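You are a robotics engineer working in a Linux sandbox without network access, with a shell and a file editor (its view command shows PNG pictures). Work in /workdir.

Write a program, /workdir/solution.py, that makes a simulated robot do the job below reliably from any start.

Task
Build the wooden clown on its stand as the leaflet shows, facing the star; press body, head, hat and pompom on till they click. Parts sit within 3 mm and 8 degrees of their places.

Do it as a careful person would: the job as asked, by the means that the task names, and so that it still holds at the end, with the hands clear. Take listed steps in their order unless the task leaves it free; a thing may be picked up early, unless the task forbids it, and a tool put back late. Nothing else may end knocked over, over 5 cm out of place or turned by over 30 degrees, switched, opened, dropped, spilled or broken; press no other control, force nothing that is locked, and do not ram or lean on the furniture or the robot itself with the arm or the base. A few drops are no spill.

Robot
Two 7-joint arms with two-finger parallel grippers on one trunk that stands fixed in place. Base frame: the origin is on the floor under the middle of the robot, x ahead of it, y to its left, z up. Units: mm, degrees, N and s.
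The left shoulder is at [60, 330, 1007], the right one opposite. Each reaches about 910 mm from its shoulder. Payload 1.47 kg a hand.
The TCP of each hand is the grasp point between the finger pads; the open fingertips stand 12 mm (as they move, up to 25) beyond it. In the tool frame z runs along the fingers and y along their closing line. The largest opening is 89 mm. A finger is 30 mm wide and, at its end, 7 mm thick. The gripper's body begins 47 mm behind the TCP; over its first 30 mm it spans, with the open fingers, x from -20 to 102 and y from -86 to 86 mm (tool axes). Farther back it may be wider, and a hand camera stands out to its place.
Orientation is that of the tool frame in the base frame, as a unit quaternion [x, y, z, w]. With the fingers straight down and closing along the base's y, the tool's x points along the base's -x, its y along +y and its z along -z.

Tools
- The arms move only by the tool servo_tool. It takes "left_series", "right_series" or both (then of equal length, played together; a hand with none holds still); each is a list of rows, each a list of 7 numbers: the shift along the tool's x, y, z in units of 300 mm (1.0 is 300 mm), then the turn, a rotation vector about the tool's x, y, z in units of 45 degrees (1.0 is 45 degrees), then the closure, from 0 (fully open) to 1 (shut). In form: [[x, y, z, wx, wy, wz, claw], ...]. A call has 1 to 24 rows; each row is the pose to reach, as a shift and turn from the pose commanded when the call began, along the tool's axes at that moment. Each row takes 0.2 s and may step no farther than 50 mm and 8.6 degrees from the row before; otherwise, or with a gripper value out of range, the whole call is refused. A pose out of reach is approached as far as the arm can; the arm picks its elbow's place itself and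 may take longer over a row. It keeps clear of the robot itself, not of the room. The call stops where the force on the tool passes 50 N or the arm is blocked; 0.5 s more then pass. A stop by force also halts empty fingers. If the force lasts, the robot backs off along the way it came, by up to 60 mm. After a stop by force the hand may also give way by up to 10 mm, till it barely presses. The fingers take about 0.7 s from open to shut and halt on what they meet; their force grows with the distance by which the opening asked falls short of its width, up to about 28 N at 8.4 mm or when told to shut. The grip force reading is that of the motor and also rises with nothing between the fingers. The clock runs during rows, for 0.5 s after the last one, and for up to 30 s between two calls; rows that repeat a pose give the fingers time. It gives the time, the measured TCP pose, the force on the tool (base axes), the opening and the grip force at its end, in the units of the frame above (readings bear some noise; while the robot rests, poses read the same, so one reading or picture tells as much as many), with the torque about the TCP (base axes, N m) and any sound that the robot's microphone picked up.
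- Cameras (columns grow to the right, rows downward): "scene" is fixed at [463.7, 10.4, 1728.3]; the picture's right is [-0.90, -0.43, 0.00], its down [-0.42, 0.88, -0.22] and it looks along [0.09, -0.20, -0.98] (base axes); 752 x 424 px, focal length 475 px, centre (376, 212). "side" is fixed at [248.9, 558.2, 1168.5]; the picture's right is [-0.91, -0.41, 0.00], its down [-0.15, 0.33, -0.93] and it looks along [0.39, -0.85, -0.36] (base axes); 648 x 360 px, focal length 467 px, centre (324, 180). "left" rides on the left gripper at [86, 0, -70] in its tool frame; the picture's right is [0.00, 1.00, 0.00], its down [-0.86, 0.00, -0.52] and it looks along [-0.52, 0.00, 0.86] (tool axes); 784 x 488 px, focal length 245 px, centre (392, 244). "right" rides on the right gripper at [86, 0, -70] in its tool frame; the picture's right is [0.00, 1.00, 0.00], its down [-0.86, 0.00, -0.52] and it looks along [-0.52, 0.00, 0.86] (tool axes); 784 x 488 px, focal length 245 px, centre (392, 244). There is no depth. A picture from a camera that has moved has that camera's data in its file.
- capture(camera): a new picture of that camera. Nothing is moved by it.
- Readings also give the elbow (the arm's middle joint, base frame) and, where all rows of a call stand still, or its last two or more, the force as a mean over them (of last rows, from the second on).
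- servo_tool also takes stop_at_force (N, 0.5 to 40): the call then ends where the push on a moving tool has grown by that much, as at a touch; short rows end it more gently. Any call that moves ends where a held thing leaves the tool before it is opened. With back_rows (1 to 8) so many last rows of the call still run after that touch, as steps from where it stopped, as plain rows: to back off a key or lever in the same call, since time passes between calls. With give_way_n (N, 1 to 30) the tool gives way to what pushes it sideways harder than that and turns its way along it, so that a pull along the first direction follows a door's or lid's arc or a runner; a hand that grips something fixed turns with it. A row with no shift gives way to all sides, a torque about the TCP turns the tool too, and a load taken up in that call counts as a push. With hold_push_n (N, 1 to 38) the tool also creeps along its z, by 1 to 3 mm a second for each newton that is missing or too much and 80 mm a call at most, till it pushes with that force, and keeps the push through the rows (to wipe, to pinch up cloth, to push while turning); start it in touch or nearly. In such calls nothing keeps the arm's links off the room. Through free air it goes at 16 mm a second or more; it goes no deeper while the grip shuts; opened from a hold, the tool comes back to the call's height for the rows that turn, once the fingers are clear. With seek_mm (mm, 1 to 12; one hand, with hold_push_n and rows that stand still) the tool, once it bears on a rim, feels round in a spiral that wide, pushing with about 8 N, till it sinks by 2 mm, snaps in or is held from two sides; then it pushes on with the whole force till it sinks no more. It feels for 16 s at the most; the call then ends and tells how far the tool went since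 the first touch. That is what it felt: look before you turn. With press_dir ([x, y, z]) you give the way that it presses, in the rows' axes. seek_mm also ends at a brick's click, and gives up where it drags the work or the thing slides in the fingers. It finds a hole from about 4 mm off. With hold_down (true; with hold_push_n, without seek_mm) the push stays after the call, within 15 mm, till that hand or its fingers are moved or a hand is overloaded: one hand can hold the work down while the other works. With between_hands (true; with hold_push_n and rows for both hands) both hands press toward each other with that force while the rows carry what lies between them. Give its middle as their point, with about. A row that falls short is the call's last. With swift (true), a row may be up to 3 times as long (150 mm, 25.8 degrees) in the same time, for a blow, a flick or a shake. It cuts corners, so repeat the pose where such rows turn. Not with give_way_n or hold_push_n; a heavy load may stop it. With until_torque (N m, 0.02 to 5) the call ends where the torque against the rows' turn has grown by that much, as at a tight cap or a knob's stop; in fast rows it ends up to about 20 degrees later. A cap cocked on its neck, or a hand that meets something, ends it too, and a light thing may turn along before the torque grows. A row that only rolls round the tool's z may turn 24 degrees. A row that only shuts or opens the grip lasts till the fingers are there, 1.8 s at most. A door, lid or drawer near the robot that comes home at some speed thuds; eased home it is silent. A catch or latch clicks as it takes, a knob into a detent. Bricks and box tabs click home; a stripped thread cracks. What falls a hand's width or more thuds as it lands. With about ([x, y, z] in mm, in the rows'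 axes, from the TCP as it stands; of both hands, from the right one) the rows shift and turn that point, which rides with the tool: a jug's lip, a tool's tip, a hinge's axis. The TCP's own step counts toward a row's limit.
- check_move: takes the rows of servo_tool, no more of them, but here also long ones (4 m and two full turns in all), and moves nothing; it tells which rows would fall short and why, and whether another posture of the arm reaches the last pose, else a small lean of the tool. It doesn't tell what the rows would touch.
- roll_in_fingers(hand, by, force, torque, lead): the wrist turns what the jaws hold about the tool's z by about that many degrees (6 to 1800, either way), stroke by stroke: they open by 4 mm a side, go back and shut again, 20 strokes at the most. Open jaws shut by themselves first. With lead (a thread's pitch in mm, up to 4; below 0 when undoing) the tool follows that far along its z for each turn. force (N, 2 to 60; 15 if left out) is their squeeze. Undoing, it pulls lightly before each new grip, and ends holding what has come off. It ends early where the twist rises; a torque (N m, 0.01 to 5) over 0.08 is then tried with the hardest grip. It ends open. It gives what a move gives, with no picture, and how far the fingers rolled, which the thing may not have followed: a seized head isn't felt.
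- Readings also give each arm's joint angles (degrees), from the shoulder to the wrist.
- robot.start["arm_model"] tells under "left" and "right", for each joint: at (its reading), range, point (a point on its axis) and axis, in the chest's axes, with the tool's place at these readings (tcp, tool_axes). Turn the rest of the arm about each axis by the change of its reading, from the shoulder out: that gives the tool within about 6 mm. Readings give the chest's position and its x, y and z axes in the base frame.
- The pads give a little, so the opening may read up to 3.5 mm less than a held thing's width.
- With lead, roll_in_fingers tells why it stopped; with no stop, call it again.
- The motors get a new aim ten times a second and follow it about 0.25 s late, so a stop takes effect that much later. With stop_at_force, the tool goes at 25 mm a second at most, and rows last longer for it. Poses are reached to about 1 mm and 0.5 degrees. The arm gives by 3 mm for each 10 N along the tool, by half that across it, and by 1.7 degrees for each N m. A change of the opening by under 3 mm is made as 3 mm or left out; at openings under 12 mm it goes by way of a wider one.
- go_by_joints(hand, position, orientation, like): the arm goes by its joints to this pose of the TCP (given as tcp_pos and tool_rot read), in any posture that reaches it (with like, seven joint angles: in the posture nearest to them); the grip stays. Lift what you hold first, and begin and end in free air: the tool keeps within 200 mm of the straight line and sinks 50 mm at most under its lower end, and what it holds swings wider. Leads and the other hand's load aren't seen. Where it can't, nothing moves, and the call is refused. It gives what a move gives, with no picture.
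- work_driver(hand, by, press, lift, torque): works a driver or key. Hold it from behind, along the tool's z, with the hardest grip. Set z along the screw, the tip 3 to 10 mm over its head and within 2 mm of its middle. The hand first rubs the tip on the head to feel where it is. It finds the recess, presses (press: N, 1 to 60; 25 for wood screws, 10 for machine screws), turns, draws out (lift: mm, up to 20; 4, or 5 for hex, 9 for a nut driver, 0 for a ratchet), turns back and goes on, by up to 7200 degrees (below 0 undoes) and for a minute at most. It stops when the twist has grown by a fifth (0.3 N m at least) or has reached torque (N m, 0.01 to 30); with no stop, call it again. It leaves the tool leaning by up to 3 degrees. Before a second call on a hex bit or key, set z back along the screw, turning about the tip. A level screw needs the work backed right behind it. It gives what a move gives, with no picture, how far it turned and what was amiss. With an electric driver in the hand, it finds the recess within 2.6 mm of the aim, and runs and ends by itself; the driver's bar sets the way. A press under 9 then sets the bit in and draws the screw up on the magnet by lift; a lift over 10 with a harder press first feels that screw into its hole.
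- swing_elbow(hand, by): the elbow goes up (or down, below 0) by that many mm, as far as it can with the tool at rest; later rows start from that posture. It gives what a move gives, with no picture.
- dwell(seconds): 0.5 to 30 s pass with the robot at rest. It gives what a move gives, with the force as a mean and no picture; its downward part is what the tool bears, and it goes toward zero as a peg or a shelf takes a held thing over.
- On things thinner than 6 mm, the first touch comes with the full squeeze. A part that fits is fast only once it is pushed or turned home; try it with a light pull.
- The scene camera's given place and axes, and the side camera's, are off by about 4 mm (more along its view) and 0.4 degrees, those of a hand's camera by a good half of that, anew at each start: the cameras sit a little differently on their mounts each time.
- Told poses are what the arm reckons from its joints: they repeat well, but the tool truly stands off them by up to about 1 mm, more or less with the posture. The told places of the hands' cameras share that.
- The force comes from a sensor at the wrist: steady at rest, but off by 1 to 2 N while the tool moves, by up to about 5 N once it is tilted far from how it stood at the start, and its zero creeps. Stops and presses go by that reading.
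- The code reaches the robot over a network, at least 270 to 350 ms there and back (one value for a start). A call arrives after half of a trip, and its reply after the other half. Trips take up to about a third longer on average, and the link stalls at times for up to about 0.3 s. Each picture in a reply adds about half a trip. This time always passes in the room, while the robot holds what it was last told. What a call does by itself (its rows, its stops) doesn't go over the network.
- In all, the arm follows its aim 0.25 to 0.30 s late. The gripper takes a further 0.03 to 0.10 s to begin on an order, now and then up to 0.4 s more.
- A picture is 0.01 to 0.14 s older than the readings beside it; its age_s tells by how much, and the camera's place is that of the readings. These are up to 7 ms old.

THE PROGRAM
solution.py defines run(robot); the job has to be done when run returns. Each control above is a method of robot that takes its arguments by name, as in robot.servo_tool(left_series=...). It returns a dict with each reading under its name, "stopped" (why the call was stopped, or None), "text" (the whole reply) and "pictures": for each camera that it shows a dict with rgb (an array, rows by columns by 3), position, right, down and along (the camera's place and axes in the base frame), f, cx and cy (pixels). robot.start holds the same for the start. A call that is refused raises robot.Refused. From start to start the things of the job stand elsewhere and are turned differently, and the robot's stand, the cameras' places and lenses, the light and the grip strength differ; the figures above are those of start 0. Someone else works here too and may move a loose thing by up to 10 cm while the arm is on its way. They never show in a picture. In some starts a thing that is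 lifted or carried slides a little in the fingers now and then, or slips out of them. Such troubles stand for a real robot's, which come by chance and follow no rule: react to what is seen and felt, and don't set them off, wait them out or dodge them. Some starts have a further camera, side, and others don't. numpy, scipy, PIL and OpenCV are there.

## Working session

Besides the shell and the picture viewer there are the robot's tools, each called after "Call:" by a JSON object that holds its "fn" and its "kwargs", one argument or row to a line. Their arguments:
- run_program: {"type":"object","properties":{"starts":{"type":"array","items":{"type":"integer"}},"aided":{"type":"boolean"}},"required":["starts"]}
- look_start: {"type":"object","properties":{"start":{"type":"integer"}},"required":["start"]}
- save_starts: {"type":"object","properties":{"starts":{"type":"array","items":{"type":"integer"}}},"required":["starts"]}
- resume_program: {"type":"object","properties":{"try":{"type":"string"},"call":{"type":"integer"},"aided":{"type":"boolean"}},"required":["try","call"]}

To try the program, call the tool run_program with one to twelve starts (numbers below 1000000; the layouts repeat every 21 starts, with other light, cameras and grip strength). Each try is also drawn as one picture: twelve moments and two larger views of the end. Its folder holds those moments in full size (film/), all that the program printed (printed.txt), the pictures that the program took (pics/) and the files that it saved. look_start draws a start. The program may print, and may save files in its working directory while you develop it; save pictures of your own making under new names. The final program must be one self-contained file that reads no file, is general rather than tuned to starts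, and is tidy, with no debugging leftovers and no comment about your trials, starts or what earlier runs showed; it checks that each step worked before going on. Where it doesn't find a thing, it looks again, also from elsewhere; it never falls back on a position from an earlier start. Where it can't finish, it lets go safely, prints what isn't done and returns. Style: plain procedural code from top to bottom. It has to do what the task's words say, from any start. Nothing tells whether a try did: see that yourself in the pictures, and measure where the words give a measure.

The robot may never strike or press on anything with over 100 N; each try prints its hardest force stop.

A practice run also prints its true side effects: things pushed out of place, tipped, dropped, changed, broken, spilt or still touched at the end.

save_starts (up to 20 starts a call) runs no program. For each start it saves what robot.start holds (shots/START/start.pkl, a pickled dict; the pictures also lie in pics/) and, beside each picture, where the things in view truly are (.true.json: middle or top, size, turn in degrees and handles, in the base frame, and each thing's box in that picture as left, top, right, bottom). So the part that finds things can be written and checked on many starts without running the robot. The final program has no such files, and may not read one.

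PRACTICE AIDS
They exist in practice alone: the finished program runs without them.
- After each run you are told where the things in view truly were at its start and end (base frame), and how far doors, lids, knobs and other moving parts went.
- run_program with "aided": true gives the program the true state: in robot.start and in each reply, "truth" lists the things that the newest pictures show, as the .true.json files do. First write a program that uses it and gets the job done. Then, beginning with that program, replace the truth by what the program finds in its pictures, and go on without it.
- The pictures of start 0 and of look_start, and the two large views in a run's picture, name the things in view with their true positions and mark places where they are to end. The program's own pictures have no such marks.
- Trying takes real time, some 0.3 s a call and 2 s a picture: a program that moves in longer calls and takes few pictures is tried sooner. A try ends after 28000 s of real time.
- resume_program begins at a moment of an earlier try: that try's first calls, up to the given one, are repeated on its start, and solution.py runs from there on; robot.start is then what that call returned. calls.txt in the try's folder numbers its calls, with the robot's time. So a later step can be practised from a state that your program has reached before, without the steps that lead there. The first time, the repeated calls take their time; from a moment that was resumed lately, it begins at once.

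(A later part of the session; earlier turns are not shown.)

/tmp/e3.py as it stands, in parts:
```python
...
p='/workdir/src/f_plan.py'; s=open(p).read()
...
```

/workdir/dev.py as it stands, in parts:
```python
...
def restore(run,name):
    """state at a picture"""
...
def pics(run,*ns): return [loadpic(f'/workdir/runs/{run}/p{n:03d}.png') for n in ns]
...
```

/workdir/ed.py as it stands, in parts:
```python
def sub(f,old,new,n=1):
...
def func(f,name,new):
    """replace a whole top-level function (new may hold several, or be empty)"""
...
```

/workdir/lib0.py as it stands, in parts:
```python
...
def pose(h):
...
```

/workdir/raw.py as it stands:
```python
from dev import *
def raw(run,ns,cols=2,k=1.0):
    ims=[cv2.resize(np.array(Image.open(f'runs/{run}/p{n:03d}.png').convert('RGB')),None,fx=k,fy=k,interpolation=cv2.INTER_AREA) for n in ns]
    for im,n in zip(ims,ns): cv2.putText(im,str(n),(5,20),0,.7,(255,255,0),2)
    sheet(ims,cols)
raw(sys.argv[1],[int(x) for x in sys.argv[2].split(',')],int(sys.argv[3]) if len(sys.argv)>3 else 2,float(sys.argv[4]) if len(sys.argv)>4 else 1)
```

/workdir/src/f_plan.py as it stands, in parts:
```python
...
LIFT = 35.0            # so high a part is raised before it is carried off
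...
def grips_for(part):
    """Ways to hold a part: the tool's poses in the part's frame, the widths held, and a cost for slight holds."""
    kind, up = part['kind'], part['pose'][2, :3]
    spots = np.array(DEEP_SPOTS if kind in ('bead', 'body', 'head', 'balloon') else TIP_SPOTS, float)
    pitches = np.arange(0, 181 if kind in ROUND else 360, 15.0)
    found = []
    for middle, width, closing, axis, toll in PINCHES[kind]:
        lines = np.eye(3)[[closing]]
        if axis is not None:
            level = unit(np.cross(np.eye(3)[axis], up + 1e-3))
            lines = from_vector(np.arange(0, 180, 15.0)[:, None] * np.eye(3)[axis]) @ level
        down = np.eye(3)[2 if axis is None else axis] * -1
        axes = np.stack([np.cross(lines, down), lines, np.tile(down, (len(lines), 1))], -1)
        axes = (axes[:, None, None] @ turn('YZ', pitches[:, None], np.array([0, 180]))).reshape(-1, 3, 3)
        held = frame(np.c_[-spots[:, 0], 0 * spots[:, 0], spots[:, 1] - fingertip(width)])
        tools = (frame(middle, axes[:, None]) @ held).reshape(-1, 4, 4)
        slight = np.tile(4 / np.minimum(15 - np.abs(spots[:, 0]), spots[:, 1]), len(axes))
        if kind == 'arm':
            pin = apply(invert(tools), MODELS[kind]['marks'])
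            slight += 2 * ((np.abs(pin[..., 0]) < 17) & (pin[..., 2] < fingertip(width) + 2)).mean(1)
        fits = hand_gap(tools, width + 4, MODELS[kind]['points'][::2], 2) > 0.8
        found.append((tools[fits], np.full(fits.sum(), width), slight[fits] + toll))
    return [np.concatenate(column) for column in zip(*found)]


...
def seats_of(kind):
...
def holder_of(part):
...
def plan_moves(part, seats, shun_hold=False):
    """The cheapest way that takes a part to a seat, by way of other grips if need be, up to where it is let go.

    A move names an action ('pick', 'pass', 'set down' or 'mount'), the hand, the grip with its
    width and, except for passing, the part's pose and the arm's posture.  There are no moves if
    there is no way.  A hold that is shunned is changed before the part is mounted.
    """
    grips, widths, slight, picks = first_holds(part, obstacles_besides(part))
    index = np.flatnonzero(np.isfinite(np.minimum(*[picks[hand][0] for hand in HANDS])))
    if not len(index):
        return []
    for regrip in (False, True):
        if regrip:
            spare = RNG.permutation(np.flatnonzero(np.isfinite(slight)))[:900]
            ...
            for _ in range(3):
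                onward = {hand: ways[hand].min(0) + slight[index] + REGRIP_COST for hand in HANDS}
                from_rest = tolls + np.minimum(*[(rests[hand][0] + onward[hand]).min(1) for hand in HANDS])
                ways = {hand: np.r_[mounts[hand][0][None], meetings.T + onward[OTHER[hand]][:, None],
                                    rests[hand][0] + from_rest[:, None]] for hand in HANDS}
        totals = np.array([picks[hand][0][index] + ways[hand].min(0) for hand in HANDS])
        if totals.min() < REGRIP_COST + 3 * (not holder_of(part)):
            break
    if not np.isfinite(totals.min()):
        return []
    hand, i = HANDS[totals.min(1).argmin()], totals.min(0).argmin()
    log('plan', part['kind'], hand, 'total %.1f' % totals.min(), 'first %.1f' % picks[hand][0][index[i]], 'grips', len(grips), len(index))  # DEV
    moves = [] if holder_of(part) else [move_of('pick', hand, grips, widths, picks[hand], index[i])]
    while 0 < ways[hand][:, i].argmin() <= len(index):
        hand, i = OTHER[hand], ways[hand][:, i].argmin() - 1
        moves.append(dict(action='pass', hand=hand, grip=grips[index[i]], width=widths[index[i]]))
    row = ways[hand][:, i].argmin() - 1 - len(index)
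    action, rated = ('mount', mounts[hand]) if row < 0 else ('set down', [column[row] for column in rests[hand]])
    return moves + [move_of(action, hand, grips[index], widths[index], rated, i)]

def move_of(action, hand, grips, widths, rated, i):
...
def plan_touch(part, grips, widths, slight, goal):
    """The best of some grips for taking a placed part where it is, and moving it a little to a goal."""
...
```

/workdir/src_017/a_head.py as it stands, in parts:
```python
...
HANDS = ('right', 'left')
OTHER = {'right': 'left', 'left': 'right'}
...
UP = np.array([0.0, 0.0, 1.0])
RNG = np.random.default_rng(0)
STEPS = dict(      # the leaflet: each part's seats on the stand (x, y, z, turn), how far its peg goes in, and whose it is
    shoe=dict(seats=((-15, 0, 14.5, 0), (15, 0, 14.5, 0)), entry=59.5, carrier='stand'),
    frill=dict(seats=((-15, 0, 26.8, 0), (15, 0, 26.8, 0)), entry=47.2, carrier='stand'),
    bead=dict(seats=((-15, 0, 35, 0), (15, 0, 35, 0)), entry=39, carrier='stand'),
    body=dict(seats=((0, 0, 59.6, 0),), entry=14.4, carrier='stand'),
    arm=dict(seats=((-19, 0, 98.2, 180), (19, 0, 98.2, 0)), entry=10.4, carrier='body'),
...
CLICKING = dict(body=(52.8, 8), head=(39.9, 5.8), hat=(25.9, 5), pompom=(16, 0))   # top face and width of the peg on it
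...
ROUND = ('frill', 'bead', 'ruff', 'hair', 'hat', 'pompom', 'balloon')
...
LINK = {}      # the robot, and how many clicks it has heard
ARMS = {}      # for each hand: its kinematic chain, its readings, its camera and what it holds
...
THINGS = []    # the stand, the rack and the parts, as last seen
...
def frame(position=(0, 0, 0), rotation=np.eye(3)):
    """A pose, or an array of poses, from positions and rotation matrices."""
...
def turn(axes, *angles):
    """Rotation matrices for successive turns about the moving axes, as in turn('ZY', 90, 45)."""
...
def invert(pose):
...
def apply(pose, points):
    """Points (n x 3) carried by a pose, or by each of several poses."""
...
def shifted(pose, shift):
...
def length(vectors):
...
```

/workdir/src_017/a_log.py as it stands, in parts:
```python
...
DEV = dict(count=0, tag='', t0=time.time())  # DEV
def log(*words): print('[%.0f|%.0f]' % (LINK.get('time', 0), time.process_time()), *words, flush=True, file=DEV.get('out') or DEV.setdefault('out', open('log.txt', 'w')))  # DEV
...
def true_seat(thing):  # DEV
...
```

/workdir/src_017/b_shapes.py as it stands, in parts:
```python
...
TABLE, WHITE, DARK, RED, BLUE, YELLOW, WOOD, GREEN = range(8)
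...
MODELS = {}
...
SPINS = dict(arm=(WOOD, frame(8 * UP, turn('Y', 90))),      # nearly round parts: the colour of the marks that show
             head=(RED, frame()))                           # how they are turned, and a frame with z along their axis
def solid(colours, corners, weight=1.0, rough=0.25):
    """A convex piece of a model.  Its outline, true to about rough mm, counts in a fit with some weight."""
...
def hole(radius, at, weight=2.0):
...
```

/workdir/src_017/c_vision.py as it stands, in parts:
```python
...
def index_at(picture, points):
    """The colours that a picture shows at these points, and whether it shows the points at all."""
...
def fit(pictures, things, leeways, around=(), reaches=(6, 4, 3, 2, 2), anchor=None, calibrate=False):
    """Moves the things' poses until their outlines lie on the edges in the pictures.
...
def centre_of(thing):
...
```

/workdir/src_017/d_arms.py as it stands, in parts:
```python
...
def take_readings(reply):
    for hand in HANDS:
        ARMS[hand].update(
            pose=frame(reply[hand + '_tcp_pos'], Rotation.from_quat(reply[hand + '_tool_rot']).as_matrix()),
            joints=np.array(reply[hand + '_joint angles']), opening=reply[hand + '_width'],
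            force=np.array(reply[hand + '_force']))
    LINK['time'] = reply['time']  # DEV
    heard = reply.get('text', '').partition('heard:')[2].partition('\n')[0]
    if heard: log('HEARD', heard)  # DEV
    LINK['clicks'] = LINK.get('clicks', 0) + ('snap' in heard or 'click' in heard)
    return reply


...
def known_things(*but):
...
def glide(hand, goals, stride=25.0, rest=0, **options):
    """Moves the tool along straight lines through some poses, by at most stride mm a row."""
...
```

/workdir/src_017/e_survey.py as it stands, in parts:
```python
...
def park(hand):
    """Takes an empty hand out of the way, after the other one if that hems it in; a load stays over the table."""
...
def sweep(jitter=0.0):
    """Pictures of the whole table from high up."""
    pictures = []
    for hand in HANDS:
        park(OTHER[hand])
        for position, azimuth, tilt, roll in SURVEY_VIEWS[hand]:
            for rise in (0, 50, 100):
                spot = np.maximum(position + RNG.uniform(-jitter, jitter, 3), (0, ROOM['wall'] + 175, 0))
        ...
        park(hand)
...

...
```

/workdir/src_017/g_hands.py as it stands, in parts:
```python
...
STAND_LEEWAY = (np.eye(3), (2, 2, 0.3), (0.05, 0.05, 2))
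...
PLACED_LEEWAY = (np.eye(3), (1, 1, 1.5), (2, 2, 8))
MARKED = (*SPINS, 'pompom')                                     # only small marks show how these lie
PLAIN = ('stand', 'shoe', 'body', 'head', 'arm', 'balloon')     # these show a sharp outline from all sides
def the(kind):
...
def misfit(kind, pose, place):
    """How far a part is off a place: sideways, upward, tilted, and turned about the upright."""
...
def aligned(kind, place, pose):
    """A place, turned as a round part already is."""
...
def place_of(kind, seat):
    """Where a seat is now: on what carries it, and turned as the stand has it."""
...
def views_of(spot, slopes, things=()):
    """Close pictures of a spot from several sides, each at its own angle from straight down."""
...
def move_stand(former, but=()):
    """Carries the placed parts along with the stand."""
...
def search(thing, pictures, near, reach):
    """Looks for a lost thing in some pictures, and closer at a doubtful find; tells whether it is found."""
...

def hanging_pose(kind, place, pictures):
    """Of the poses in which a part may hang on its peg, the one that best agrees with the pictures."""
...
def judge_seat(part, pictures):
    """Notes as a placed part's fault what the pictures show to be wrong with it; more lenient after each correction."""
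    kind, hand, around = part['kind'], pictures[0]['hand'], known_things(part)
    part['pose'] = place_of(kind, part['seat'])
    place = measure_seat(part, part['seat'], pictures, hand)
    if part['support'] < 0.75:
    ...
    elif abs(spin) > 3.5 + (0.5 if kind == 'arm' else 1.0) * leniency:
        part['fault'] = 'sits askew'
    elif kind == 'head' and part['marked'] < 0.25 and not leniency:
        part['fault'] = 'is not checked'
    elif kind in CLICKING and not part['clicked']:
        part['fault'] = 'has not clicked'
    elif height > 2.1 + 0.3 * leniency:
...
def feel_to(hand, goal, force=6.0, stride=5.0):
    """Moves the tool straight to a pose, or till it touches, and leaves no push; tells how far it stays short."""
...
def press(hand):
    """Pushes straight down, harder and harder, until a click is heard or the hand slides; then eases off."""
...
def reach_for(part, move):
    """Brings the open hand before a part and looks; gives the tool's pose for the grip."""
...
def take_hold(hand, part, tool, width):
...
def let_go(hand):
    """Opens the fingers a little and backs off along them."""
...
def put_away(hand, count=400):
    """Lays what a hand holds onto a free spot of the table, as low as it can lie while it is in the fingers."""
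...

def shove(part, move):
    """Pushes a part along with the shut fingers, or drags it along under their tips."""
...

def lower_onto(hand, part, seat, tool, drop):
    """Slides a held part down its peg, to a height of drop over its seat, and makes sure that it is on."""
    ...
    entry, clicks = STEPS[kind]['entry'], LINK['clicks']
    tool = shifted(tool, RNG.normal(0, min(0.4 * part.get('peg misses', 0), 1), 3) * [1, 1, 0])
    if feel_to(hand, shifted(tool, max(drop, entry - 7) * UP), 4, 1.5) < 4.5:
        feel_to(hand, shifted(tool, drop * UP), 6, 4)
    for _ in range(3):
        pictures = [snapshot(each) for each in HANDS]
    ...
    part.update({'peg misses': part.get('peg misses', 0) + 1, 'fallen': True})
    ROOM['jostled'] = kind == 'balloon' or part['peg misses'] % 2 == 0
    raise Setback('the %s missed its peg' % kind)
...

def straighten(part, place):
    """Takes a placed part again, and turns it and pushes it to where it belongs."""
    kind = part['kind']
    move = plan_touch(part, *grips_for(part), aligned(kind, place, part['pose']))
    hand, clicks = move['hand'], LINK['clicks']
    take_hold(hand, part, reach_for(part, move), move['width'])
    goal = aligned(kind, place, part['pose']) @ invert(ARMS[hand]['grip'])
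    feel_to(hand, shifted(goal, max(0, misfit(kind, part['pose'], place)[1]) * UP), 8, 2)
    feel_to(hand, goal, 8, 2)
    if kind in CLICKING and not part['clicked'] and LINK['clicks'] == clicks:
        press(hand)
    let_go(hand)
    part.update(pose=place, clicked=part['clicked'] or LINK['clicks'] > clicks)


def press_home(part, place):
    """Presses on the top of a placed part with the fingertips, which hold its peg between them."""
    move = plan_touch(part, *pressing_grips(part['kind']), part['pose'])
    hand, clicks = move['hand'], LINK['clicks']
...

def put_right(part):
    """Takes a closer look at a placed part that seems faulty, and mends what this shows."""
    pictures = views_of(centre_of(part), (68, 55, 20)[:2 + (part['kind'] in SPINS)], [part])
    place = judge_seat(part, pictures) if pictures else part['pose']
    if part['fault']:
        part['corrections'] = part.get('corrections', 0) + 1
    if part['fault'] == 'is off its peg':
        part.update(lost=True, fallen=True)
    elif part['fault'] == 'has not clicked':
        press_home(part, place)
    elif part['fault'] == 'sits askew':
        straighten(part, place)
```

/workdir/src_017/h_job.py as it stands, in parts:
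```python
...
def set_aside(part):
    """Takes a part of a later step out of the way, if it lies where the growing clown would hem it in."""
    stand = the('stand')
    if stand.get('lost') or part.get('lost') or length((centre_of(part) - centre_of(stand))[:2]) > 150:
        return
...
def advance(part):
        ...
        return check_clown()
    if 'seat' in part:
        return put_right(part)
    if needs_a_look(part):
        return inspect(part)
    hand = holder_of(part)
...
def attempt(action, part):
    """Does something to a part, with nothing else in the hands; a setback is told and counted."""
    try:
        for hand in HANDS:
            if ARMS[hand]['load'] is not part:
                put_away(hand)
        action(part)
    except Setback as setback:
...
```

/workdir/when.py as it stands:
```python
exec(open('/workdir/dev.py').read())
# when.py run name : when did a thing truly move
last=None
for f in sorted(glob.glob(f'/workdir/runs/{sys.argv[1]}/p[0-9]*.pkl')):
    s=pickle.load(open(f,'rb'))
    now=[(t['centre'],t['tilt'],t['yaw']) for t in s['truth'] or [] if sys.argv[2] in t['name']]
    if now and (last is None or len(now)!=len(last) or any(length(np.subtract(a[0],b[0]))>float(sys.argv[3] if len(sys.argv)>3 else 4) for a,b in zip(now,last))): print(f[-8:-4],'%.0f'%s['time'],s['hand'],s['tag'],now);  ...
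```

```bash
cd /workdir && ./lg 017_start10 2 1644 1700 | grep -v -E "route|watch|candidate" | cut -c1-210 | head -40; ./py when.py 017_start10 "yarn hair ring" | tail -12 | cut -c1-120
```

```text
[1644|240] glide right [ 740.9 -238.6 803.4] err [ 0.1 -0.2 -0.7] F [ 0.4 0.2 -0.2] w 43.9 
[1644|240] picture p217 right hair pick
[1644|240] rival score 1.52 support 0.85 against 1.57 0.87 <err [-0.4 -1.1 -3.2] tilt 0/0 yaw 0>
[1644|240] rival score 1.58 support 0.87 against 1.57 0.87 <err [-0.1 -0.8 -1.6] tilt 1/0 yaw 0>
[1644|240] hold hair 1 support 0.87 of 80 score 1.57 shift [-0. 0.1 1. ] turn [ 0. 0.3 -0. ] <err [ 0. -0.6 -0.5] tilt 0/0 yaw 0> 
[1644|240] == hair mount right tilt 30 width 44.0
[1648|241] hop right [ 689.6 -295.4 947.1] q [ 7. 25. -6. 90. 8. 56. -93.] dq [-1. -0. 1. 0. -0. -0. 0.] None
[1650|241] hop right [ 673.6 -158.6 1029.4] q [ 15. 14. -4. 99. 25. 45. -50.] dq [-1. 0. 1. -0. -0. 0. 0.] None
[1651|241] hop right [ 694.2 -137. 977.3] q [ 13. 21. 1. 98. 25. 39. -50.] dq [-1. 0. 1. -0. -0. 0. 0.] None
[1652|241] glide right [ 698.5 -130.8 963. ] err [-1.1 0.4 -0.4] F [ 0.5 0.1 -0.1] w 43.9 
[1652|241] picture p218 right hair mount
[1652|241] still there? stand support 0.90 of 61 moved [-0. 0.4 -0. ] [ 0. -0. -0.1] <err [-0.2 -0.1 -1.2] tilt 0/0 yaw -1>
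[1657|242] hop left [645.7 -53. 880.3] q [ 3. 46. 19. 95. 99. 57. -108.] dq [-0. 0. 0. -0. -0. -0. 0.] None
[1658|242] picture p219 left hair mount
[1661|242] hop left [ 637.2 -31.5 1000.2] q [ 6. 30. 12. 97. 87. 61. -111.] dq [-1. 0. 1. 0. -1. -0. 0.] None
[1663|242] hop left [679. 20.2 810. ] q [ 35. 40. -8. 98. 66. 13. -110.] dq [-0. -0. 0. -0. -1. 0. 1.] None
[1665|242] hop left [684.6 -55.6 939.7] q [ 66. 50. -29. 100. 45. -34. -109.] dq [ 1. 1. -2. 0. -0. 1. 2.] None
[1666|242] picture p220 left hair mount
[1666|243] picture p221 right hair mount
[1666|243] rival score 0.37 support 0.25 against 0.13 0.19 <err [-1.9 2.3 11.6] tilt 1/81 yaw 0>
[1666|243] rival score 0.26 support 0.24 against 0.13 0.19 <err [-5.6 -1.9 12.9] tilt 2/81 yaw 0>
[1666|243] rival score 0.80 support 0.29 against 0.13 0.19 <err [ 1. 2.7 16.5] tilt 63/81 yaw 0>
[1666|243] hold hair 3 support 0.19 of 228 score 0.13 shift [-1.7 -0.1 0.2] turn [-0.5 0.1 -0.3] <err [-4.5 -0.8 15.9] tilt 1/81 yaw 0> 
[1673|243] hop left [607.7 220.3 905.9] q [ 26. 8. -14. 129. 37. 17. -67.] dq [-0. -0. 1. 0. -1. -0. 1.] None
[1675|243] hop left [ 420. 380. 1080.] q [ -9. -39. -1. 139. 3. 60. -11.] dq [-0. 0. -0. -0. 0. 0. -0.] None
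[1678|244] glide right [ 699.6 -131. 970.2] err [ 0.8 -0.1 -2.5] F [ 0.8 -0.4 -0.4] w 8.3 
[1680|244] hop right [ 652. -145.6 1010. ] q [ 15. 11. -2. 106. 25. 40. -49.] dq [-3. 0. 3. 0. -1. -0. 1.] None
[1682|244] hop right [ 579.9 -184. 806.9] q [ 23. 19. -7. 135. -1. 0. 7.] dq [ 2. 0. -1. 0. 4. 0. -3.] None
[1685|244] glide right [ 580.6 -183.3 804. ] err [ 0.7 0.7 34.1] F [0.6 0.1 0.3] w 7.9 stopped in row 3 (right hand): the force on the tool changed by as much as was asked; the 
[1686|244] glide right [ 580.9 -183.3 803.9] err [ 1. 0.7 34. ] F [ 0.6 0.3 -0.1] w 7.9 stopped in row 2 (right hand): the force on the tool changed by as much as was asked; the 
[1688|244] glide right [ 580.3 -184.4 803.9] err [-0.6 -1.1 0. ] F [0.6 0.3 0. ] w 51.8 
[1690|244] glide right [ 559.9 -187.8 844.1] err [-0.8 0.8 -0.1] F [ 0.3 -0.1 -0.2] w 51.8 
[1690|244] SETBACK the hair is not seen in the right hand
[1693|245] hop right [ 591.4 -244.3 868.3] q [ 18. 9. -12. 134. -55. 9. -48.] dq [ 1. 0. -1. -0. 1. -0. -1.] None
[1694|245] picture p222 right hair mount
[1697|245] hop right [ 583.5 -240.1 855.8] q [ 16. 11. -6. 130. -8. 22. 3.] dq [ 2. 0. -2. -0. 1. 0. -1.] None
[1699|245] hop right [ 550. -156.4 851.6] q [ 13. 13. 1. 126. 38. 34. 54.] dq [ 0. 0. -1. -0. -0. 0. 0.] None
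p001 14 right  [([742.0, -237.0, 744.0], 0, 69.0)]
p217 1644 right hair pick [([742.0, -237.0, 778.0], 0, 69.0)]
p218 1652 right hair mount [([699.0, -130.0, 938.0], 0, 49.0)]
p219 1658 left hair mount [([703.0, -131.0, 923.0], 81, 42.0)]
p222 1694 right hair mount [([562.0, -186.0, 762.0], 90, 10.0)]
p228 1744 right hair pick [([563.0, -187.0, 797.0], 90, 10.0)]
p229 1752 right hair mount [([699.0, -127.0, 943.0], 6, 79.0)]
p237 1804 left hair mount [([698.0, -127.0, 930.0], 3, 79.0)]
p239 1812 right hair mount [([700.0, -129.0, 906.0], 2, 79.0)]
p310 2416 right pompom mount [([701.0, -133.0, 905.0], 4, 80.0)]
```

```bash
cd /workdir && for n in "doll stand" "clown body" "clown head" "neck ruff"; do ./py when.py 017_start10 "$n" | tail -3 | cut -c1-120; done; ./py - <<'E'
import pickle
for n in (216,218,219,220,221,222,223):
    s=pickle.load(open(f'/workdir/runs/017_start10/p{n}.pkl','rb'))
    print(n,s['time'],[(t['name'][-5:],t['centre'],t['yaw']) for t in s['truth'] if t['name'] in('clown arm','doll stand','clown body','clown head')])
E
./py raw.py 017_start10 219,220,221,222 2 0.9
```

```text
p001 14 right  [([698.0, -131.0, 777.0], 0, -89.0)]
p094 690 right body mount [([700.0, -128.0, 867.0], 1, -89.0)]
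p098 709 left body mount [([701.0, -130.0, 856.0], 0, -89.0)]
p100 717 right body mount [([700.0, -130.0, 839.0], 0, -89.0)]
p206 1583 left head mount [([696.0, -130.0, 910.0], 0, -88.0)]
p208 1594 right head mount [([696.0, -130.0, 896.0], 0, -88.0)]
p214 1617 right head mount [([697.0, -130.0, 891.0], 1, -88.0)]
p183 1400 right ruff mount [([700.0, -129.0, 893.0], 0, 106.0)]
p187 1419 left ruff mount [([699.0, -130.0, 883.0], 1, 106.0)]
p189 1426 right ruff mount [([700.0, -130.0, 857.0], 3, 106.0)]
216 1635.0 [('stand', [699.0, -130.0, 777.0], -88.0), ('n arm', [701.0, -167.0, 840.0], -88.0), ('n arm', [699.0, -92.0, 840.0], 90.0), (' body', [699.0, -130.0, 837.0], -88.0), (' head', [697.0, -130.0, 891.0], -88.0)]
218 1652.5 [('stand', [699.0, -130.0, 777.0], -88.0), ('n arm', [701.0, -167.0, 840.0], -88.0), ('n arm', [699.0, -92.0, 840.0], 90.0), (' body', [699.0, -130.0, 837.0], -88.0), (' head', [697.0, -130.0, 891.0], -88.0)]
219 1658.2 [('stand', [699.0, -129.0, 777.0], -88.0), ('n arm', [701.0, -167.0, 840.0], -88.0), ('n arm', [699.0, -92.0, 840.0], 90.0), (' body', [699.0, -129.0, 837.0], -88.0), (' head', [696.0, -129.0, 891.0], -88.0)]
220 1666.5 [('stand', [699.0, -129.0, 777.0], -88.0), ('n arm', [700.0, -167.0, 840.0], -88.0), ('n arm', [699.0, -92.0, 840.0], 90.0), (' body', [699.0, -129.0, 837.0], -88.0), (' head', [695.0, -129.0, 891.0], -88.0)]
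221 1666.5 [('stand', [699.0, -129.0, 777.0], -88.0), ('n arm', [700.0, -167.0, 840.0], -88.0), ('n arm', [699.0, -92.0, 840.0], 90.0), (' body', [699.0, -129.0, 837.0], -88.0), (' head', [695.0, -129.0, 891.0], -88.0)]
222 1694.1 [('stand', [699.0, -129.0, 777.0], -88.0), ('n arm', [696.0, -166.0, 840.0], -101.0), ('n arm', [703.0, -92.0, 840.0], 75.0), (' body', [699.0, -129.0, 837.0], -88.0), (' head', [696.0, -128.0, 891.0], -88.0)]
223 1700.7 [('stand', [699.0, -129.0, 777.0], -88.0), ('n arm', [696.0, -166.0, 840.0], -101.0), ('n arm', [703.0, -92.0, 840.0], 75.0), (' body', [699.0, -129.0, 837.0], -88.0), (' head', [696.0, -128.0, 891.0], -88.0)]
```

View /tmp/a.png

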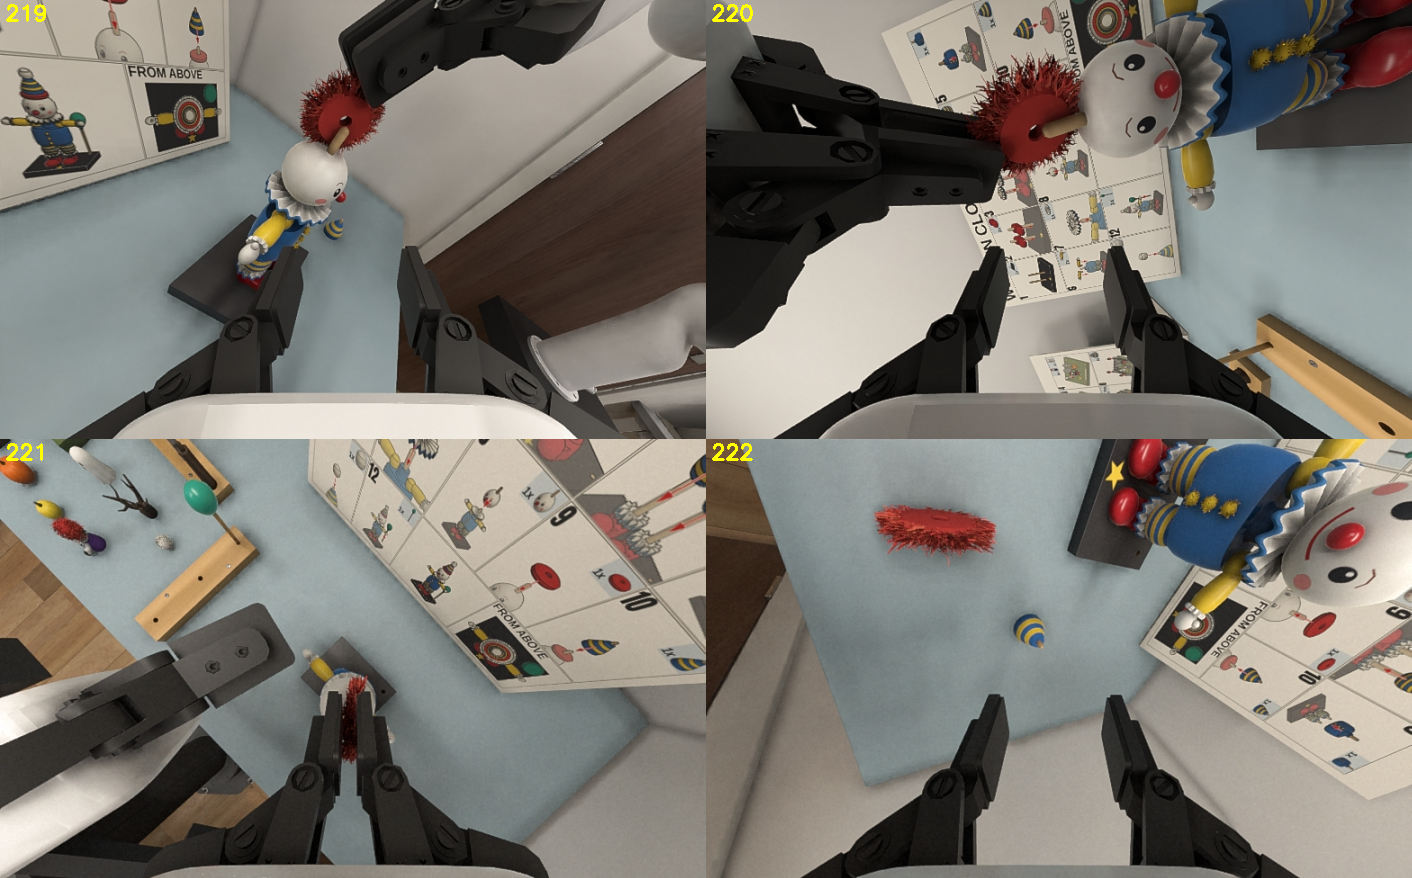

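```bash
cd /workdir && cat > /tmp/e.py <<'E'
from ed import *
# grips from both sides for round parts
sub('f_plan',"pitches = np.arange(0, 181 if kind in ROUND else 360, 15.0)","pitches = np.arange(0, 360, 15.0)")
sub('f_plan',"""    width and, except for passing, the part's pose and the arm's posture.  There are no moves if
    there is no way.  A hold that is shunned is changed before the part is mounted.""",
"""    width and, except for passing, the part's pose and the arm's posture.  If there is no way, the
    part is at most picked up.  A hold that is shunned is changed before the part is mounted.""")
sub('f_plan',"""    if not np.isfinite(totals.min()):
        return []
    hand, i""","""    if not np.isfinite(totals.min()):
        hand = min(HANDS, key=lambda hand: picks[hand][0].min())
        return [] if holder_of(part) else [move_of('pick', hand, grips, widths, picks[hand], picks[hand][0].argmin())]
    hand, i""")
# lean
sub('g_hands',"""def hanging_pose(""",'''def joined(name, kinds, pivot):
    """Some things as one, the way the leaflet has them, with the stand's frame as its own."""
    pieces = [solid(piece['colours'], apply(the(kind).get('seat', frame()), piece['corners']), piece['weight'], piece['rough'])
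              for kind in kinds for piece in MODELS[kind]['pieces']]
    MODELS[name] = dict(pieces=pieces, middle=pivot)
    return dict(kind=name, pose=the('stand')['pose'])


def measure_lean(pictures):
    """Fits the head with all that it carries, as it leans on the neck; tells how far the pompom stands off for that."""
    base, top = joined('base', ('stand', 'body'), 0 * UP), joined('top', TOP, 128 * UP)
    around = [thing for thing in known_things() if thing['kind'] not in ('stand', 'body', *TOP)]
    fit(pictures, [base, top], [STAND_LEEWAY, TOP_LEEWAY], around, (10, 6, 4, 3, 2, 2), pictures[0]['hand'])
    log('  lean', apply(invert(base['pose']) @ top['pose'], 204 * UP[None])[0], 'supports %.2f/%d %.2f/%d' % (base['support'], base['shown'], top['support'], top['shown']), 'TRUE', true_seat(the('pompom')))  # DEV
    if min(base['support'], top['support']) < 0.4:
        return 0.0
    former, the('stand')['pose'] = the('stand')['pose'], base['pose']
    move_stand(former)
    for kind in TOP:
        the(kind)['pose'] = top['pose'] @ the(kind)['seat']
    return length(apply(invert(base['pose']) @ top['pose'], 204 * UP[None])[0, :2])


def hanging_pose(''')
sub('g_hands',"""MARKED = (*SPINS""","""TOP_LEEWAY = (np.eye(3), (2, 2, 1), (4, 4, 3))
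TOP = ('head', 'hair', 'hat', 'pompom')                         # these lean together on the neck
MARKED = (*SPINS""")
sub('g_hands',"""    part['pose'] = place_of(kind, part['seat'])
    place = measure_seat""","""    lean = measure_lean(pictures) if kind == 'pompom' and all('seat' in the(each) for each in TOP) else 0
    part['pose'] = place_of(kind, part['seat'])
    place = measure_seat""")
sub('g_hands',"""        part['fault'] = 'sits askew'
    else:
        part['fault'] = None""","""        part['fault'] = 'sits askew'
    elif lean > 1.7 + 0.3 * leniency:
        part['fault'] = 'leans'
    else:
        part['fault'] = None""")
func('g_hands','straighten','''def straighten(part, place):
    """Takes a placed part again, and turns it and pushes it to where it belongs."""
    kind = part['kind']
    move = plan_touch(part, *grips_for(part), aligned(kind, place, part['pose']))
    hand, clicks, tool = move['hand'], LINK['clicks'], reach_for(part, move)
    arm, reckoned = ARMS[hand], shifted(place, (part['pose'] - move['place'])[:3, 3] * [1, 1, 0])
    take_hold(hand, part, tool, move['width'])
    goal, height = aligned(kind, reckoned, part['pose']) @ invert(arm['grip']), misfit(kind, part['pose'], place)[1]
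    feel_to(hand, shifted(goal, height * UP), 8, 2)
    for _ in range(5 if kind == 'hat' else 1):
        feel_to(hand, shifted(goal, min(height, 0) * UP), 8, 2)
        if length((goal - arm['pose'])[:2, 3]) < 0.45:
            break
    if kind in CLICKING and not part['clicked'] and LINK['clicks'] == clicks:
        press(hand)
    let_go(hand)
    part.update(pose=place, clicked=part['clicked'] or LINK['clicks'] > clicks)
''')
func('g_hands','put_right','''def put_right(part):
    """Takes a closer look at a placed part that seems faulty, and mends what this shows."""
    slopes = (68, 55, 20) if part['kind'] != 'pompom' else (60, 45, 20)
    pictures = views_of(centre_of(part), slopes[:2 + (part['kind'] in MARKED)], [part])
    place = judge_seat(part, pictures) if pictures else part['pose']
    if part['fault']:
        part['corrections'] = part.get('corrections', 0) + 1
    if part['fault'] in ('has not clicked', 'sits askew', 'leans'):
        empty_hands()
    if part['fault'] == 'is off its peg' and part['corrections'] > 2 * part['clicked']:
        part.update(lost=True, fallen=True)
    elif part['fault'] == 'has not clicked':
        press_home(part, place)
    elif part['fault'] == 'sits askew':
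        straighten(part, place)
    elif part['fault'] == 'leans':
        straighten(the('hat'), the('stand')['pose'] @ the('hat')['seat'])
''')
sub('g_hands',"""def shove(part, move):""",'''def empty_hands(but=None):
    for hand in HANDS:
        if ARMS[hand]['load'] is not but:
            put_away(hand)


def shove(part, move):''')
sub('g_hands',"""        for hand in HANDS:
            put_away(hand)
        if not search""","""        empty_hands()
        if not search""")
sub('g_hands',"""    park(OTHER[hand])
    kind, spots = part['kind'], free_spots""","""    park(OTHER[hand])
    feel_to(hand, shifted(arm['pose'], LIFT * UP), 8, 8)
    kind, spots = part['kind'], free_spots""")
# probing
sub('g_hands',"""def lower_onto(""",'''def find_entry(hand, kind, tool, drop):
    """Feels whether a held part enters; the balloon's blunt stick taps round its hole.  Gives the tool's pose."""
    entry = STEPS[kind]['entry']
    for tap in range(10 if kind == 'balloon' else 1):
        probe = shifted(tool, 0.55 * np.sqrt(tap) * turn('Z', 137.5 * tap)[:, 0])
        if tap:
            glide(hand, [shifted(ARMS[hand]['pose'], 3 * UP), shifted(probe, (entry + 3) * UP)])
        if feel_to(hand, shifted(probe, max(drop, entry - 7) * UP), 4, 1.5) < 4.5:
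            log('  entered at tap', tap)  # DEV
            feel_to(hand, shifted(probe, drop * UP), 6, 4)
            break
    return probe


def lower_onto(''')
sub('g_hands',"""    tool = shifted(tool, RNG.normal(0, min(0.4 * part.get('peg misses', 0), 1), 3) * [1, 1, 0])
    if feel_to(hand, shifted(tool, max(drop, entry - 7) * UP), 4, 1.5) < 4.5:
        feel_to(hand, shifted(tool, drop * UP), 6, 4)
""","""    tool = find_entry(hand, kind, shifted(tool, RNG.normal(0, min(0.4 * part.get('peg misses', 0), 1), 3) * [1, 1, 0]), drop)
""")
sub('g_hands',"ROOM['jostled'] = kind == 'balloon' or part['peg misses'] % 2 == 0","ROOM['jostled'] = part['peg misses'] % 2 == 0")
# job
sub('h_job',"""    if 'seat' in part:
        return put_right(part)
    if needs""","""    if 'seat' in part:
        return put_right(part)
    empty_hands(but=part)
    if needs""")
sub('h_job','''    """Does something to a part, with nothing else in the hands; a setback is told and counted."""
    try:
        for hand in HANDS:
            if ARMS[hand]['load'] is not part:
                put_away(hand)
        action(part)''','''    """Does something to a part; a setback is told and counted."""
    try:
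        action(part)''')
sub('h_job',"""    stand = the('stand')
    if stand.get('lost') or part.get('lost') or""","""    empty_hands()
    stand = the('stand')
    if stand.get('lost') or part.get('lost') or""")
E
./py /tmp/e.py; sed -n '/^def carry_loads/,/^def glide/p;/^def travel/,/^def carry/p' src/d_arms.py
```

```text
def travel(hand, goal, patience=400):
    """Takes an arm to a posture through free air: by its joints, but straight out of and into tight spots."""
    arm, most, end = ARMS[hand], 100.0, goal
    if np.abs(arm['joints'] - end).max() < 5:
        return glide(hand, forward(hand, end)[0], 12)
    get_clear(hand)
    goal = way_out(hand, end)
    way = route(hand, goal, patience)
    arm['trail'] += [arm['joints'], *way[:-1]]
    for _ in range(60):
        share = hop_size(hand, arm['joints'], way[0], most)
        hop = share * (way[0] - arm['joints'])
        posture = arm['joints'] + hop
        pose = forward(hand, posture)[0][0]
        try:
            reply = take_readings(LINK['robot'].go_by_joints(
                hand=hand, position=pose[:3, 3].tolist(), like=posture.tolist(),
                orientation=Rotation.from_matrix(pose[:3, :3]).as_quat().tolist()))
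            most = min(100.0, 1.3 * most)
        except LINK['robot'].Refused as refusal:
            log('refused', hand, arm['joints'], posture, 'other', ARMS[OTHER[hand]]['joints'], refusal)  # DEV
            if np.abs(hop).max() > 15:
                most = 0.6 * np.abs(hop).max()
                continue
            reply = glide(hand, [pose], stop_at_force=10)
        log('hop', hand, pose[:3, 3], 'q', posture.round(), 'dq', (arm['joints'] - posture).round(), reply['stopped'])  # DEV
        carry_loads(reply)
        if reply['stopped'] or length(arm['pose'][:3, 3] - pose[:3, 3]) > 15:
            log('STOPPED', remarks(reply), arm['pose'][:3, 3], pose[:3, 3])  # DEV
            arm['barred'].append(posture)
            raise Setback('the %s arm was stopped on its way' % hand)
        if np.abs(arm['joints'] - posture).max() > 40:
            way = route(hand, goal, patience)
        elif share == 1:
            way = way[1:]
            if not way and goal is not end:
                return glide(hand, forward(hand, end)[0], 12)
            if not way:
                return carry_loads(take_readings(LINK['robot'].dwell(seconds=0.5)))
    raise Setback('the %s arm does not arrive' % hand)


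def carry_loads(reply):
def carry_loads(reply):
    """Moves what the hands hold along with them, and notices when it is gone."""
    if 'left the tool' in (reply['stopped'] or ''):
        take_readings(LINK['robot'].dwell(seconds=2))
    for hand in HANDS:
        arm = ARMS[hand]
        part = arm['load']
        if part is not None:
            part['pose'] = arm['pose'] @ arm['grip']
            if arm['opening'] < EMPTY:
                arm['load'] = None
                part.update(lost='seat' not in part, fallen=True, looked=False)
                raise Setback('the %s slipped out of the %s hand' % (part['kind'], hand))


def glide(hand, goals, stride=25.0, rest=0, **options):
```

```bash
cd /workdir && cat > /tmp/t1.py <<'E'
from dev import *
import re
for run in ['017_start10','017_start11','017_start14','017_start15','017_start17','017_start18','017_start19','017_start20','017_start5','016_start10','016_start13','016_start20']:
    L=open(f'runs/{run}/log.txt').read().split('\n')
    last=[]
    for l in L:
        m=re.search(r'picture p(\d+) (\w+)',l)
        if m: last.append(int(m[1]))
        if 'SEAT pompom' in l:
            s=restore(run,'p%03d'%last[-1])
            if not all('seat' in the(k) for k in TOP): continue
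            ns=last[-3:] if s['tag']=='check' else last[-2:]
            ps=pics(run,*ns)
            DEV['truth']=[t for p in ps for t in p['truth']]
            for t in THINGS: t.setdefault('fault',None)
            print(run,s['tag'],ns,end=' ')
            measure_lean(ps)
E
./py /tmp/t1.py 2>&1 | sed -E 's/size \[[^]]*\] //; s/\[[0-9]+\|[0-9]+\]//; s/  +/ /g' | cut -c1-170
```

```text
017_start10 pompom mount [262, 263] lean [ -0.4 -0.09 201.76] supports 0.79/269 0.75/841 TRUE [-212.83 -48.6 8. ] tilt 180 yaw -52
017_start10 pompom mount [310, 311] lean [ 4.22 3.76 201.88] supports 0.82/117 0.78/840 TRUE [ 5.14 3.82 203. ] tilt 4 yaw -12
017_start11 pompom mount [236, 237] lean [ 0.93 3.3 203.11] supports 0.74/148 0.78/670 TRUE [ 1. 3. 203.] tilt 2 yaw -128
017_start11 check [250, 251, 252] lean [ 1.01 2.45 202.62] supports 0.80/529 0.72/851 TRUE [ 1. 2. 203.] tilt 2 yaw -128
017_start11 check [252, 253, 254] lean [ 0.95 2.4 202.74] supports 0.79/403 0.78/1226 TRUE [ 1. 2. 203.] tilt 2 yaw -128
017_start14 pompom mount [223, 224] lean [ 1.17 -0.92 203.47] supports 0.56/66 0.73/426 TRUE [ 1. 0.03 203. ] tilt 1 yaw 35
017_start14 check [235, 236, 237] lean [ 0.94 -0.59 202.6 ] supports 0.76/458 0.69/806 TRUE [ 1. 0.03 203. ] tilt 1 yaw 35
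017_start14 check [245, 246, 247] lean [ 0.88 -0.61 202.67] supports 0.89/383 0.81/1242 TRUE [ 1. 0.03 203. ] tilt 1 yaw 35
017_start15 pompom mount [256, 257] lean [ 0.08 -1.18 202.79] supports 0.80/95 0.76/596 TRUE [ 0.1 -0.99 203. ] tilt 1 yaw 32
017_start15 check [273, 274, 275] lean [ 0.27 -0.78 202.85] supports 0.91/285 0.75/758 TRUE [ 0.09 -1. 203. ] tilt 1 yaw 31
017_start15 check [278, 279, 280] lean [ -0. -0.71 202.79] supports 0.90/292 0.78/1180 TRUE [ 0.09 -1. 203. ] tilt 1 yaw 31
017_start17 pompom mount [277, 278] lean [ -0.63 0.13 202.99] supports 0.87/231 0.77/540 TRUE [ -1. -0.07 203. ] tilt 1 yaw 103
017_start17 check [291, 292, 293] lean [ -0.67 0.03 202.89] supports 0.80/489 0.67/924 TRUE [ -1. -0.09 203. ] tilt 1 yaw 104
017_start17 check [293, 294, 295] lean [ -0.76 0.21 202.62] supports 0.87/237 0.84/901 TRUE [ -1. -0.09 203. ] tilt 1 yaw 104
017_start18 pompom mount [269, 270] lean [ -1.2 1.73 203.07] supports 0.76/134 0.79/556 TRUE [ -1.2 1.88 203. ] tilt 1 yaw -97
017_start18 check [286, 287, 288] lean [ -0.54 1.6 202.25] supports 0.77/584 0.81/798 TRUE [ -1.2 1.88 203. ] tilt 1 yaw -97
017_start18 check [291, 292, 293] lean [ -1.37 0.99 204.85] supports 0.77/23 0.82/833 TRUE [ -1.2 1.88 203. ] tilt 1 yaw -97
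017_start18 check [310, 311, 312] lean [ -0.91 0.92 202.96] supports 0.82/510 0.72/583 TRUE [ -0.17 1.99 203. ] tilt 1 yaw -98
017_start19 pompom mount [234, 235] lean [ -1.1 0.99 203.35] supports 0.62/207 0.69/626 TRUE [ -0.72 0.69 204. ] tilt 1 yaw 174
017_start19 check [250, 251, 252] lean [ -1.03 1.17 203.25] supports 0.87/270 0.62/828 TRUE [ -1.41 1.41 204. ] tilt 1 yaw 174
017_start19 check [283, 284, 285] lean [ -0.79 0.91 202.98] supports 0.84/326 0.79/1147 TRUE [ -0.71 0.71 204. ] tilt 1 yaw 174
017_start19 check [286, 287, 288] lean [ -1.1 0.95 203.27] supports 0.86/275 0.59/769 TRUE [ -0.71 0.71 204. ] tilt 1 yaw 174
017_start19 check [288, 289, 290] lean [ -0.98 0.93 203.07] supports 0.86/284 0.75/794 TRUE [ -0.71 0.71 204. ] tilt 1 yaw 174
017_start20 pompom mount [232, 233] lean [ 1.86 -3.1 202.71] supports 0.84/218 0.68/649 TRUE [ 3. -2. 203.] tilt 3 yaw -41
017_start20 check [246, 247, 248] lean [ 2.16 -2.64 202.98] supports 0.82/248 0.64/886 TRUE [ 3. -2. 203.] tilt 2 yaw -41
017_start20 check [248, 249, 250] lean [ 2.28 -2.65 203.09] supports 0.81/240 0.77/961 TRUE [ 3. -2. 203.] tilt 2 yaw -41
017_start5 pompom mount [220, 221] lean [ 1.02 -0.16 203.21] supports 0.75/155 0.84/627 TRUE [ 0. 0. 203.] tilt 0 yaw -171
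017_start5 check [234, 235, 236] lean [ 0.21 -0.09 202.73] supports 0.82/503 0.71/1010 TRUE [ 0. 0. 203.] tilt 0 yaw -171
017_start5 check [236, 237, 238] lean [ 0.36 0.06 202.65] supports 0.88/406 0.82/885 TRUE [ 0. 0. 203.] tilt 0 yaw -171
016_start10 pompom mount [241, 242] lean [ 0.27 1.56 203.79] supports 0.76/86 0.83/627 TRUE [ 0.05 3. 203. ] tilt 2 yaw -5
016_start13 pompom mount [227, 228] lean [ -2.18 -0.78 203.08] supports 0.83/242 0.74/461 TRUE [ -2. -0.1 203. ] tilt 2 yaw 171
016_start13 check [252, 253, 254] lean [ -2.77 -0.65 202.82] supports 0.76/391 0.61/589 TRUE [ -2. -0.1 203. ] tilt 1 yaw 171
016_start13 check [254, 255, 256] lean [ -1.67 -0.71 202.87] supports 0.80/343 0.77/1003 TRUE [ -2. -0.1 203. ] tilt 1 yaw 171
016_start20 pompom mount [397, 398] lean [ -3.17 -0.73 203.33] supports 0.80/153 0.76/641 TRUE [ -3. 0.05 203. ] tilt 2 yaw 51
016_start20 check [411, 412, 413] lean [ -1.95 -0.88 202.63] supports 0.84/308 0.63/492 TRUE [ -2. 0.03 203. ] tilt 2 yaw 51
016_start20 check [420, 421, 422] lean [ -1.67 -0.62 202.93] supports 0.82/323 0.81/816 TRUE [ -2.02 -0.96 203. ] tilt 2 yaw 51
```

```bash
cd /workdir && sed -i 's/            measure_lean(ps)/            p=the("pompom"); p["clicked"]=True; judge_seat(p,ps); print("   support %.2f of %d"%(p["support"],p["shown"]))/' /tmp/t1.py && ./py /tmp/t1.py 2>&1 | grep -v -E "hanging|fitted" | sed -E 's/size \[[^]]*\] //; s/\[[0-9]+\|[0-9]+\]//; s/  +/ /g; s/TRUE.*//; s/ lean.*//' | paste - - - | cut -c1-170
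```

```text
017_start10 pompom mount [262, 263]	 SEAT pompom side 1.7 height 0.7 tilt 0.2 spin 0.0 is off its peg 	 support 0.23 of 159
017_start10 pompom mount [310, 311]	 SEAT pompom side 0.5 height -1.0 tilt 0.1 spin 0.0	 support 0.40 of 143
017_start11 pompom mount [236, 237]	 SEAT pompom side 0.2 height -0.7 tilt 0.2 spin 0.0	 support 0.52 of 110
017_start11 check [250, 251, 252]	 SEAT pompom side 0.3 height -1.3 tilt 0.1 spin 0.0 is off its peg 	 support 0.27 of 96
017_start11 check [252, 253, 254]	 SEAT pompom side 0.2 height -0.8 tilt 0.1 spin 0.0	 support 0.40 of 193
017_start14 pompom mount [223, 224]	 SEAT pompom side 0.2 height -0.3 tilt 0.2 spin 0.0 None 	 support 0.64 of 63
017_start14 check [235, 236, 237]	 SEAT pompom side 0.0 height -1.0 tilt 0.1 spin 0.0 is off its peg 	 support 0.17 of 120
017_start14 check [245, 246, 247]	 SEAT pompom side 0.2 height -0.8 tilt 0.3 spin 0.0 None 	 support 0.46 of 224
017_start15 pompom mount [256, 257]	 SEAT pompom side 0.2 height -0.8 tilt 0.3 spin 0.0 None 	 support 0.48 of 102
017_start15 check [273, 274, 275]	 SEAT pompom side 0.2 height -0.8 tilt 0.1 spin 0.0 is off its peg 	 support 0.25 of 60
017_start15 check [278, 279, 280]	 SEAT pompom side 0.1 height -0.8 tilt 0.2 spin 0.0 None 	 support 0.43 of 216
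017_start17 pompom mount [277, 278]	 SEAT pompom side 0.2 height -0.8 tilt 0.2 spin 0.0 None 	 support 0.50 of 89
017_start17 check [291, 292, 293]	 SEAT pompom side 0.1 height -0.9 tilt 0.1 spin 0.0 is off its peg 	 support 0.20 of 143
017_start17 check [293, 294, 295]	 SEAT pompom side 0.1 height -0.7 tilt 0.1 spin 0.0 None 	 support 0.61 of 137
017_start18 pompom mount [269, 270]	 SEAT pompom side 0.5 height -0.8 tilt 0.2 spin 0.0	 support 0.55 of 89
017_start18 check [286, 287, 288]	 SEAT pompom side 0.6 height 3.1 tilt 3.5 spin 0.0 sits askew 	 support 0.57 of 38
017_start18 check [291, 292, 293]	 SEAT pompom side 0.2 height -0.8 tilt 0.1 spin 0.0 None 	 support 0.60 of 147
017_start18 check [310, 311, 312]	 SEAT pompom side 0.1 height -0.6 tilt 0.1 spin 0.0 None 	 support 0.46 of 14
017_start19 pompom mount [234, 235]	 SEAT pompom side 0.4 height -0.9 tilt 0.0 spin 0.0 None 	 support 0.44 of 104
017_start19 check [250, 251, 252]	 SEAT pompom side 0.3 height -0.8 tilt 0.1 spin 0.0 is off its peg 	 support 0.20 of 139
017_start19 check [283, 284, 285]	 SEAT pompom side 0.1 height -1.0 tilt 0.3 spin 0.0 None 	 support 0.37 of 157
017_start19 check [286, 287, 288]	 SEAT pompom side 0.3 height -0.9 tilt 0.1 spin 0.0 is off its peg 	 support 0.19 of 118
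017_start19 check [288, 289, 290]	 SEAT pompom side 0.2 height -1.0 tilt 0.2 spin 0.0 None 	 support 0.33 of 140
017_start20 pompom mount [232, 233]	 SEAT pompom side 1.1 height -0.2 tilt 0.2 spin 0.0	 support 0.40 of 120
017_start20 check [246, 247, 248]	 SEAT pompom side 0.1 height -0.6 tilt 0.1 spin 0.0 is off its peg 	 support 0.19 of 120
017_start20 check [248, 249, 250]	 SEAT pompom side 0.2 height -0.8 tilt 0.1 spin 0.0	 support 0.50 of 146
017_start5 pompom mount [220, 221]	 SEAT pompom side 0.5 height -0.7 tilt 0.3 spin 0.0 None 	 support 0.82 of 124
017_start5 check [234, 235, 236]	 SEAT pompom side 0.1 height -0.9 tilt 0.2 spin 0.0 is off its peg 	 support 0.24 of 159
017_start5 check [236, 237, 238]	 SEAT pompom side 0.1 height -0.8 tilt 0.1 spin 0.0 None 	 support 0.54 of 152
016_start10 pompom mount [241, 242]	 SEAT pompom side 0.2 height -0.8 tilt 0.1 spin 0.0 None 	 support 0.63 of 118
016_start13 pompom mount [227, 228]	 SEAT pompom side 0.2 height -0.5 tilt 0.1 spin 0.0	 support 0.55 of 70
016_start13 check [252, 253, 254]	 SEAT pompom side 0.5 height -0.7 tilt 0.1 spin 0.0 is off its peg 	 support 0.17 of 32
016_start13 check [254, 255, 256]	 SEAT pompom side 0.1 height -0.8 tilt 0.1 spin 0.0	 support 0.33 of 136
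016_start20 pompom mount [397, 398]	 SEAT pompom side 0.6 height -0.8 tilt 0.1 spin 0.0	 support 0.50 of 103
016_start20 check [411, 412, 413]	 SEAT pompom side 0.1 height -0.3 tilt 0.1 spin 0.0 is off its peg 	 support 0.16 of 37
016_start20 check [420, 421, 422]	 SEAT pompom side 0.3 height -0.8 tilt 0.3 spin 0.0	 support 0.47 of 145
```

```bash
cd /workdir && cat > /tmp/t1.py <<'E'
from dev import *
import re
def share(ps,place):
    pts=apply(place,np.array([(x,y,z) for x in(-1,1) for y in (-1,1) for z in (0,2,4)],float))
    v=[]
    for p in ps:
        i,seen=index_at(p,pts); v+=list(MODELS['colours'][i][seen][:,[WOOD,BLUE,YELLOW]].sum(1))
    return np.mean(v) if v else np.nan
for run in ['017_start10','017_start11','017_start14','017_start15','017_start17','017_start18','017_start19','017_start20','017_start5','016_start10','016_start13','016_start20']:
    L=open(f'runs/{run}/log.txt').read().split('\n')
    last=[];out=[]
    for l in L:
        m=re.search(r'picture p(\d+) (\w+)',l)
        if m: last.append(int(m[1]))
        if 'SEAT pompom' in l or 'SEAT hat' in l:
            s=restore(run,'p%03d'%last[-1])
            ns=last[-3:] if s['tag']=='check' else last[-2:]
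            ps=pics(run,*ns)
            DEV['truth']=[t for p in ps for t in p['truth']]
            for t in THINGS: t.setdefault('fault',None)
            DEV['out']=open('/dev/null','w')
            if 'SEAT pompom' in l: measure_lean(ps)
            out.append('%s %.2f'%(l.split()[2],share(ps,place_of('pompom',seats_of('pompom')[0]))))
    print(run,', '.join(out))
E
./py /tmp/t1.py 2>&1 | cut -c1-170
```

```text
017_start10 hat 0.73, pompom 0.93, pompom 0.02
017_start11 hat 0.79, pompom 0.02, pompom 0.58, pompom 0.16
017_start14 hat 0.66, pompom 0.16, pompom 0.46, pompom 0.03
017_start15 hat 0.91, pompom 0.04, pompom 0.49, pompom 0.20
017_start17 hat 0.78, pompom 0.02, pompom 0.60, pompom 0.02
017_start18 hat 0.69, pompom 0.02, pompom 0.50, pompom 0.02, pompom 0.79
017_start19 hat 0.84, pompom 0.02, pompom 0.49, pompom 0.02, pompom 0.38, pompom 0.03
017_start20 hat 0.54, pompom 0.02, pompom 0.39, pompom 0.02
017_start5 hat 0.83, pompom 0.02, pompom 0.44, pompom 0.04
016_start10 hat 0.80, pompom 0.02
016_start13 hat 0.73, pompom 0.06, pompom 0.42, pompom 0.02
016_start20 hat 0.74, pompom 0.03, pompom 0.39, pompom 0.02
```

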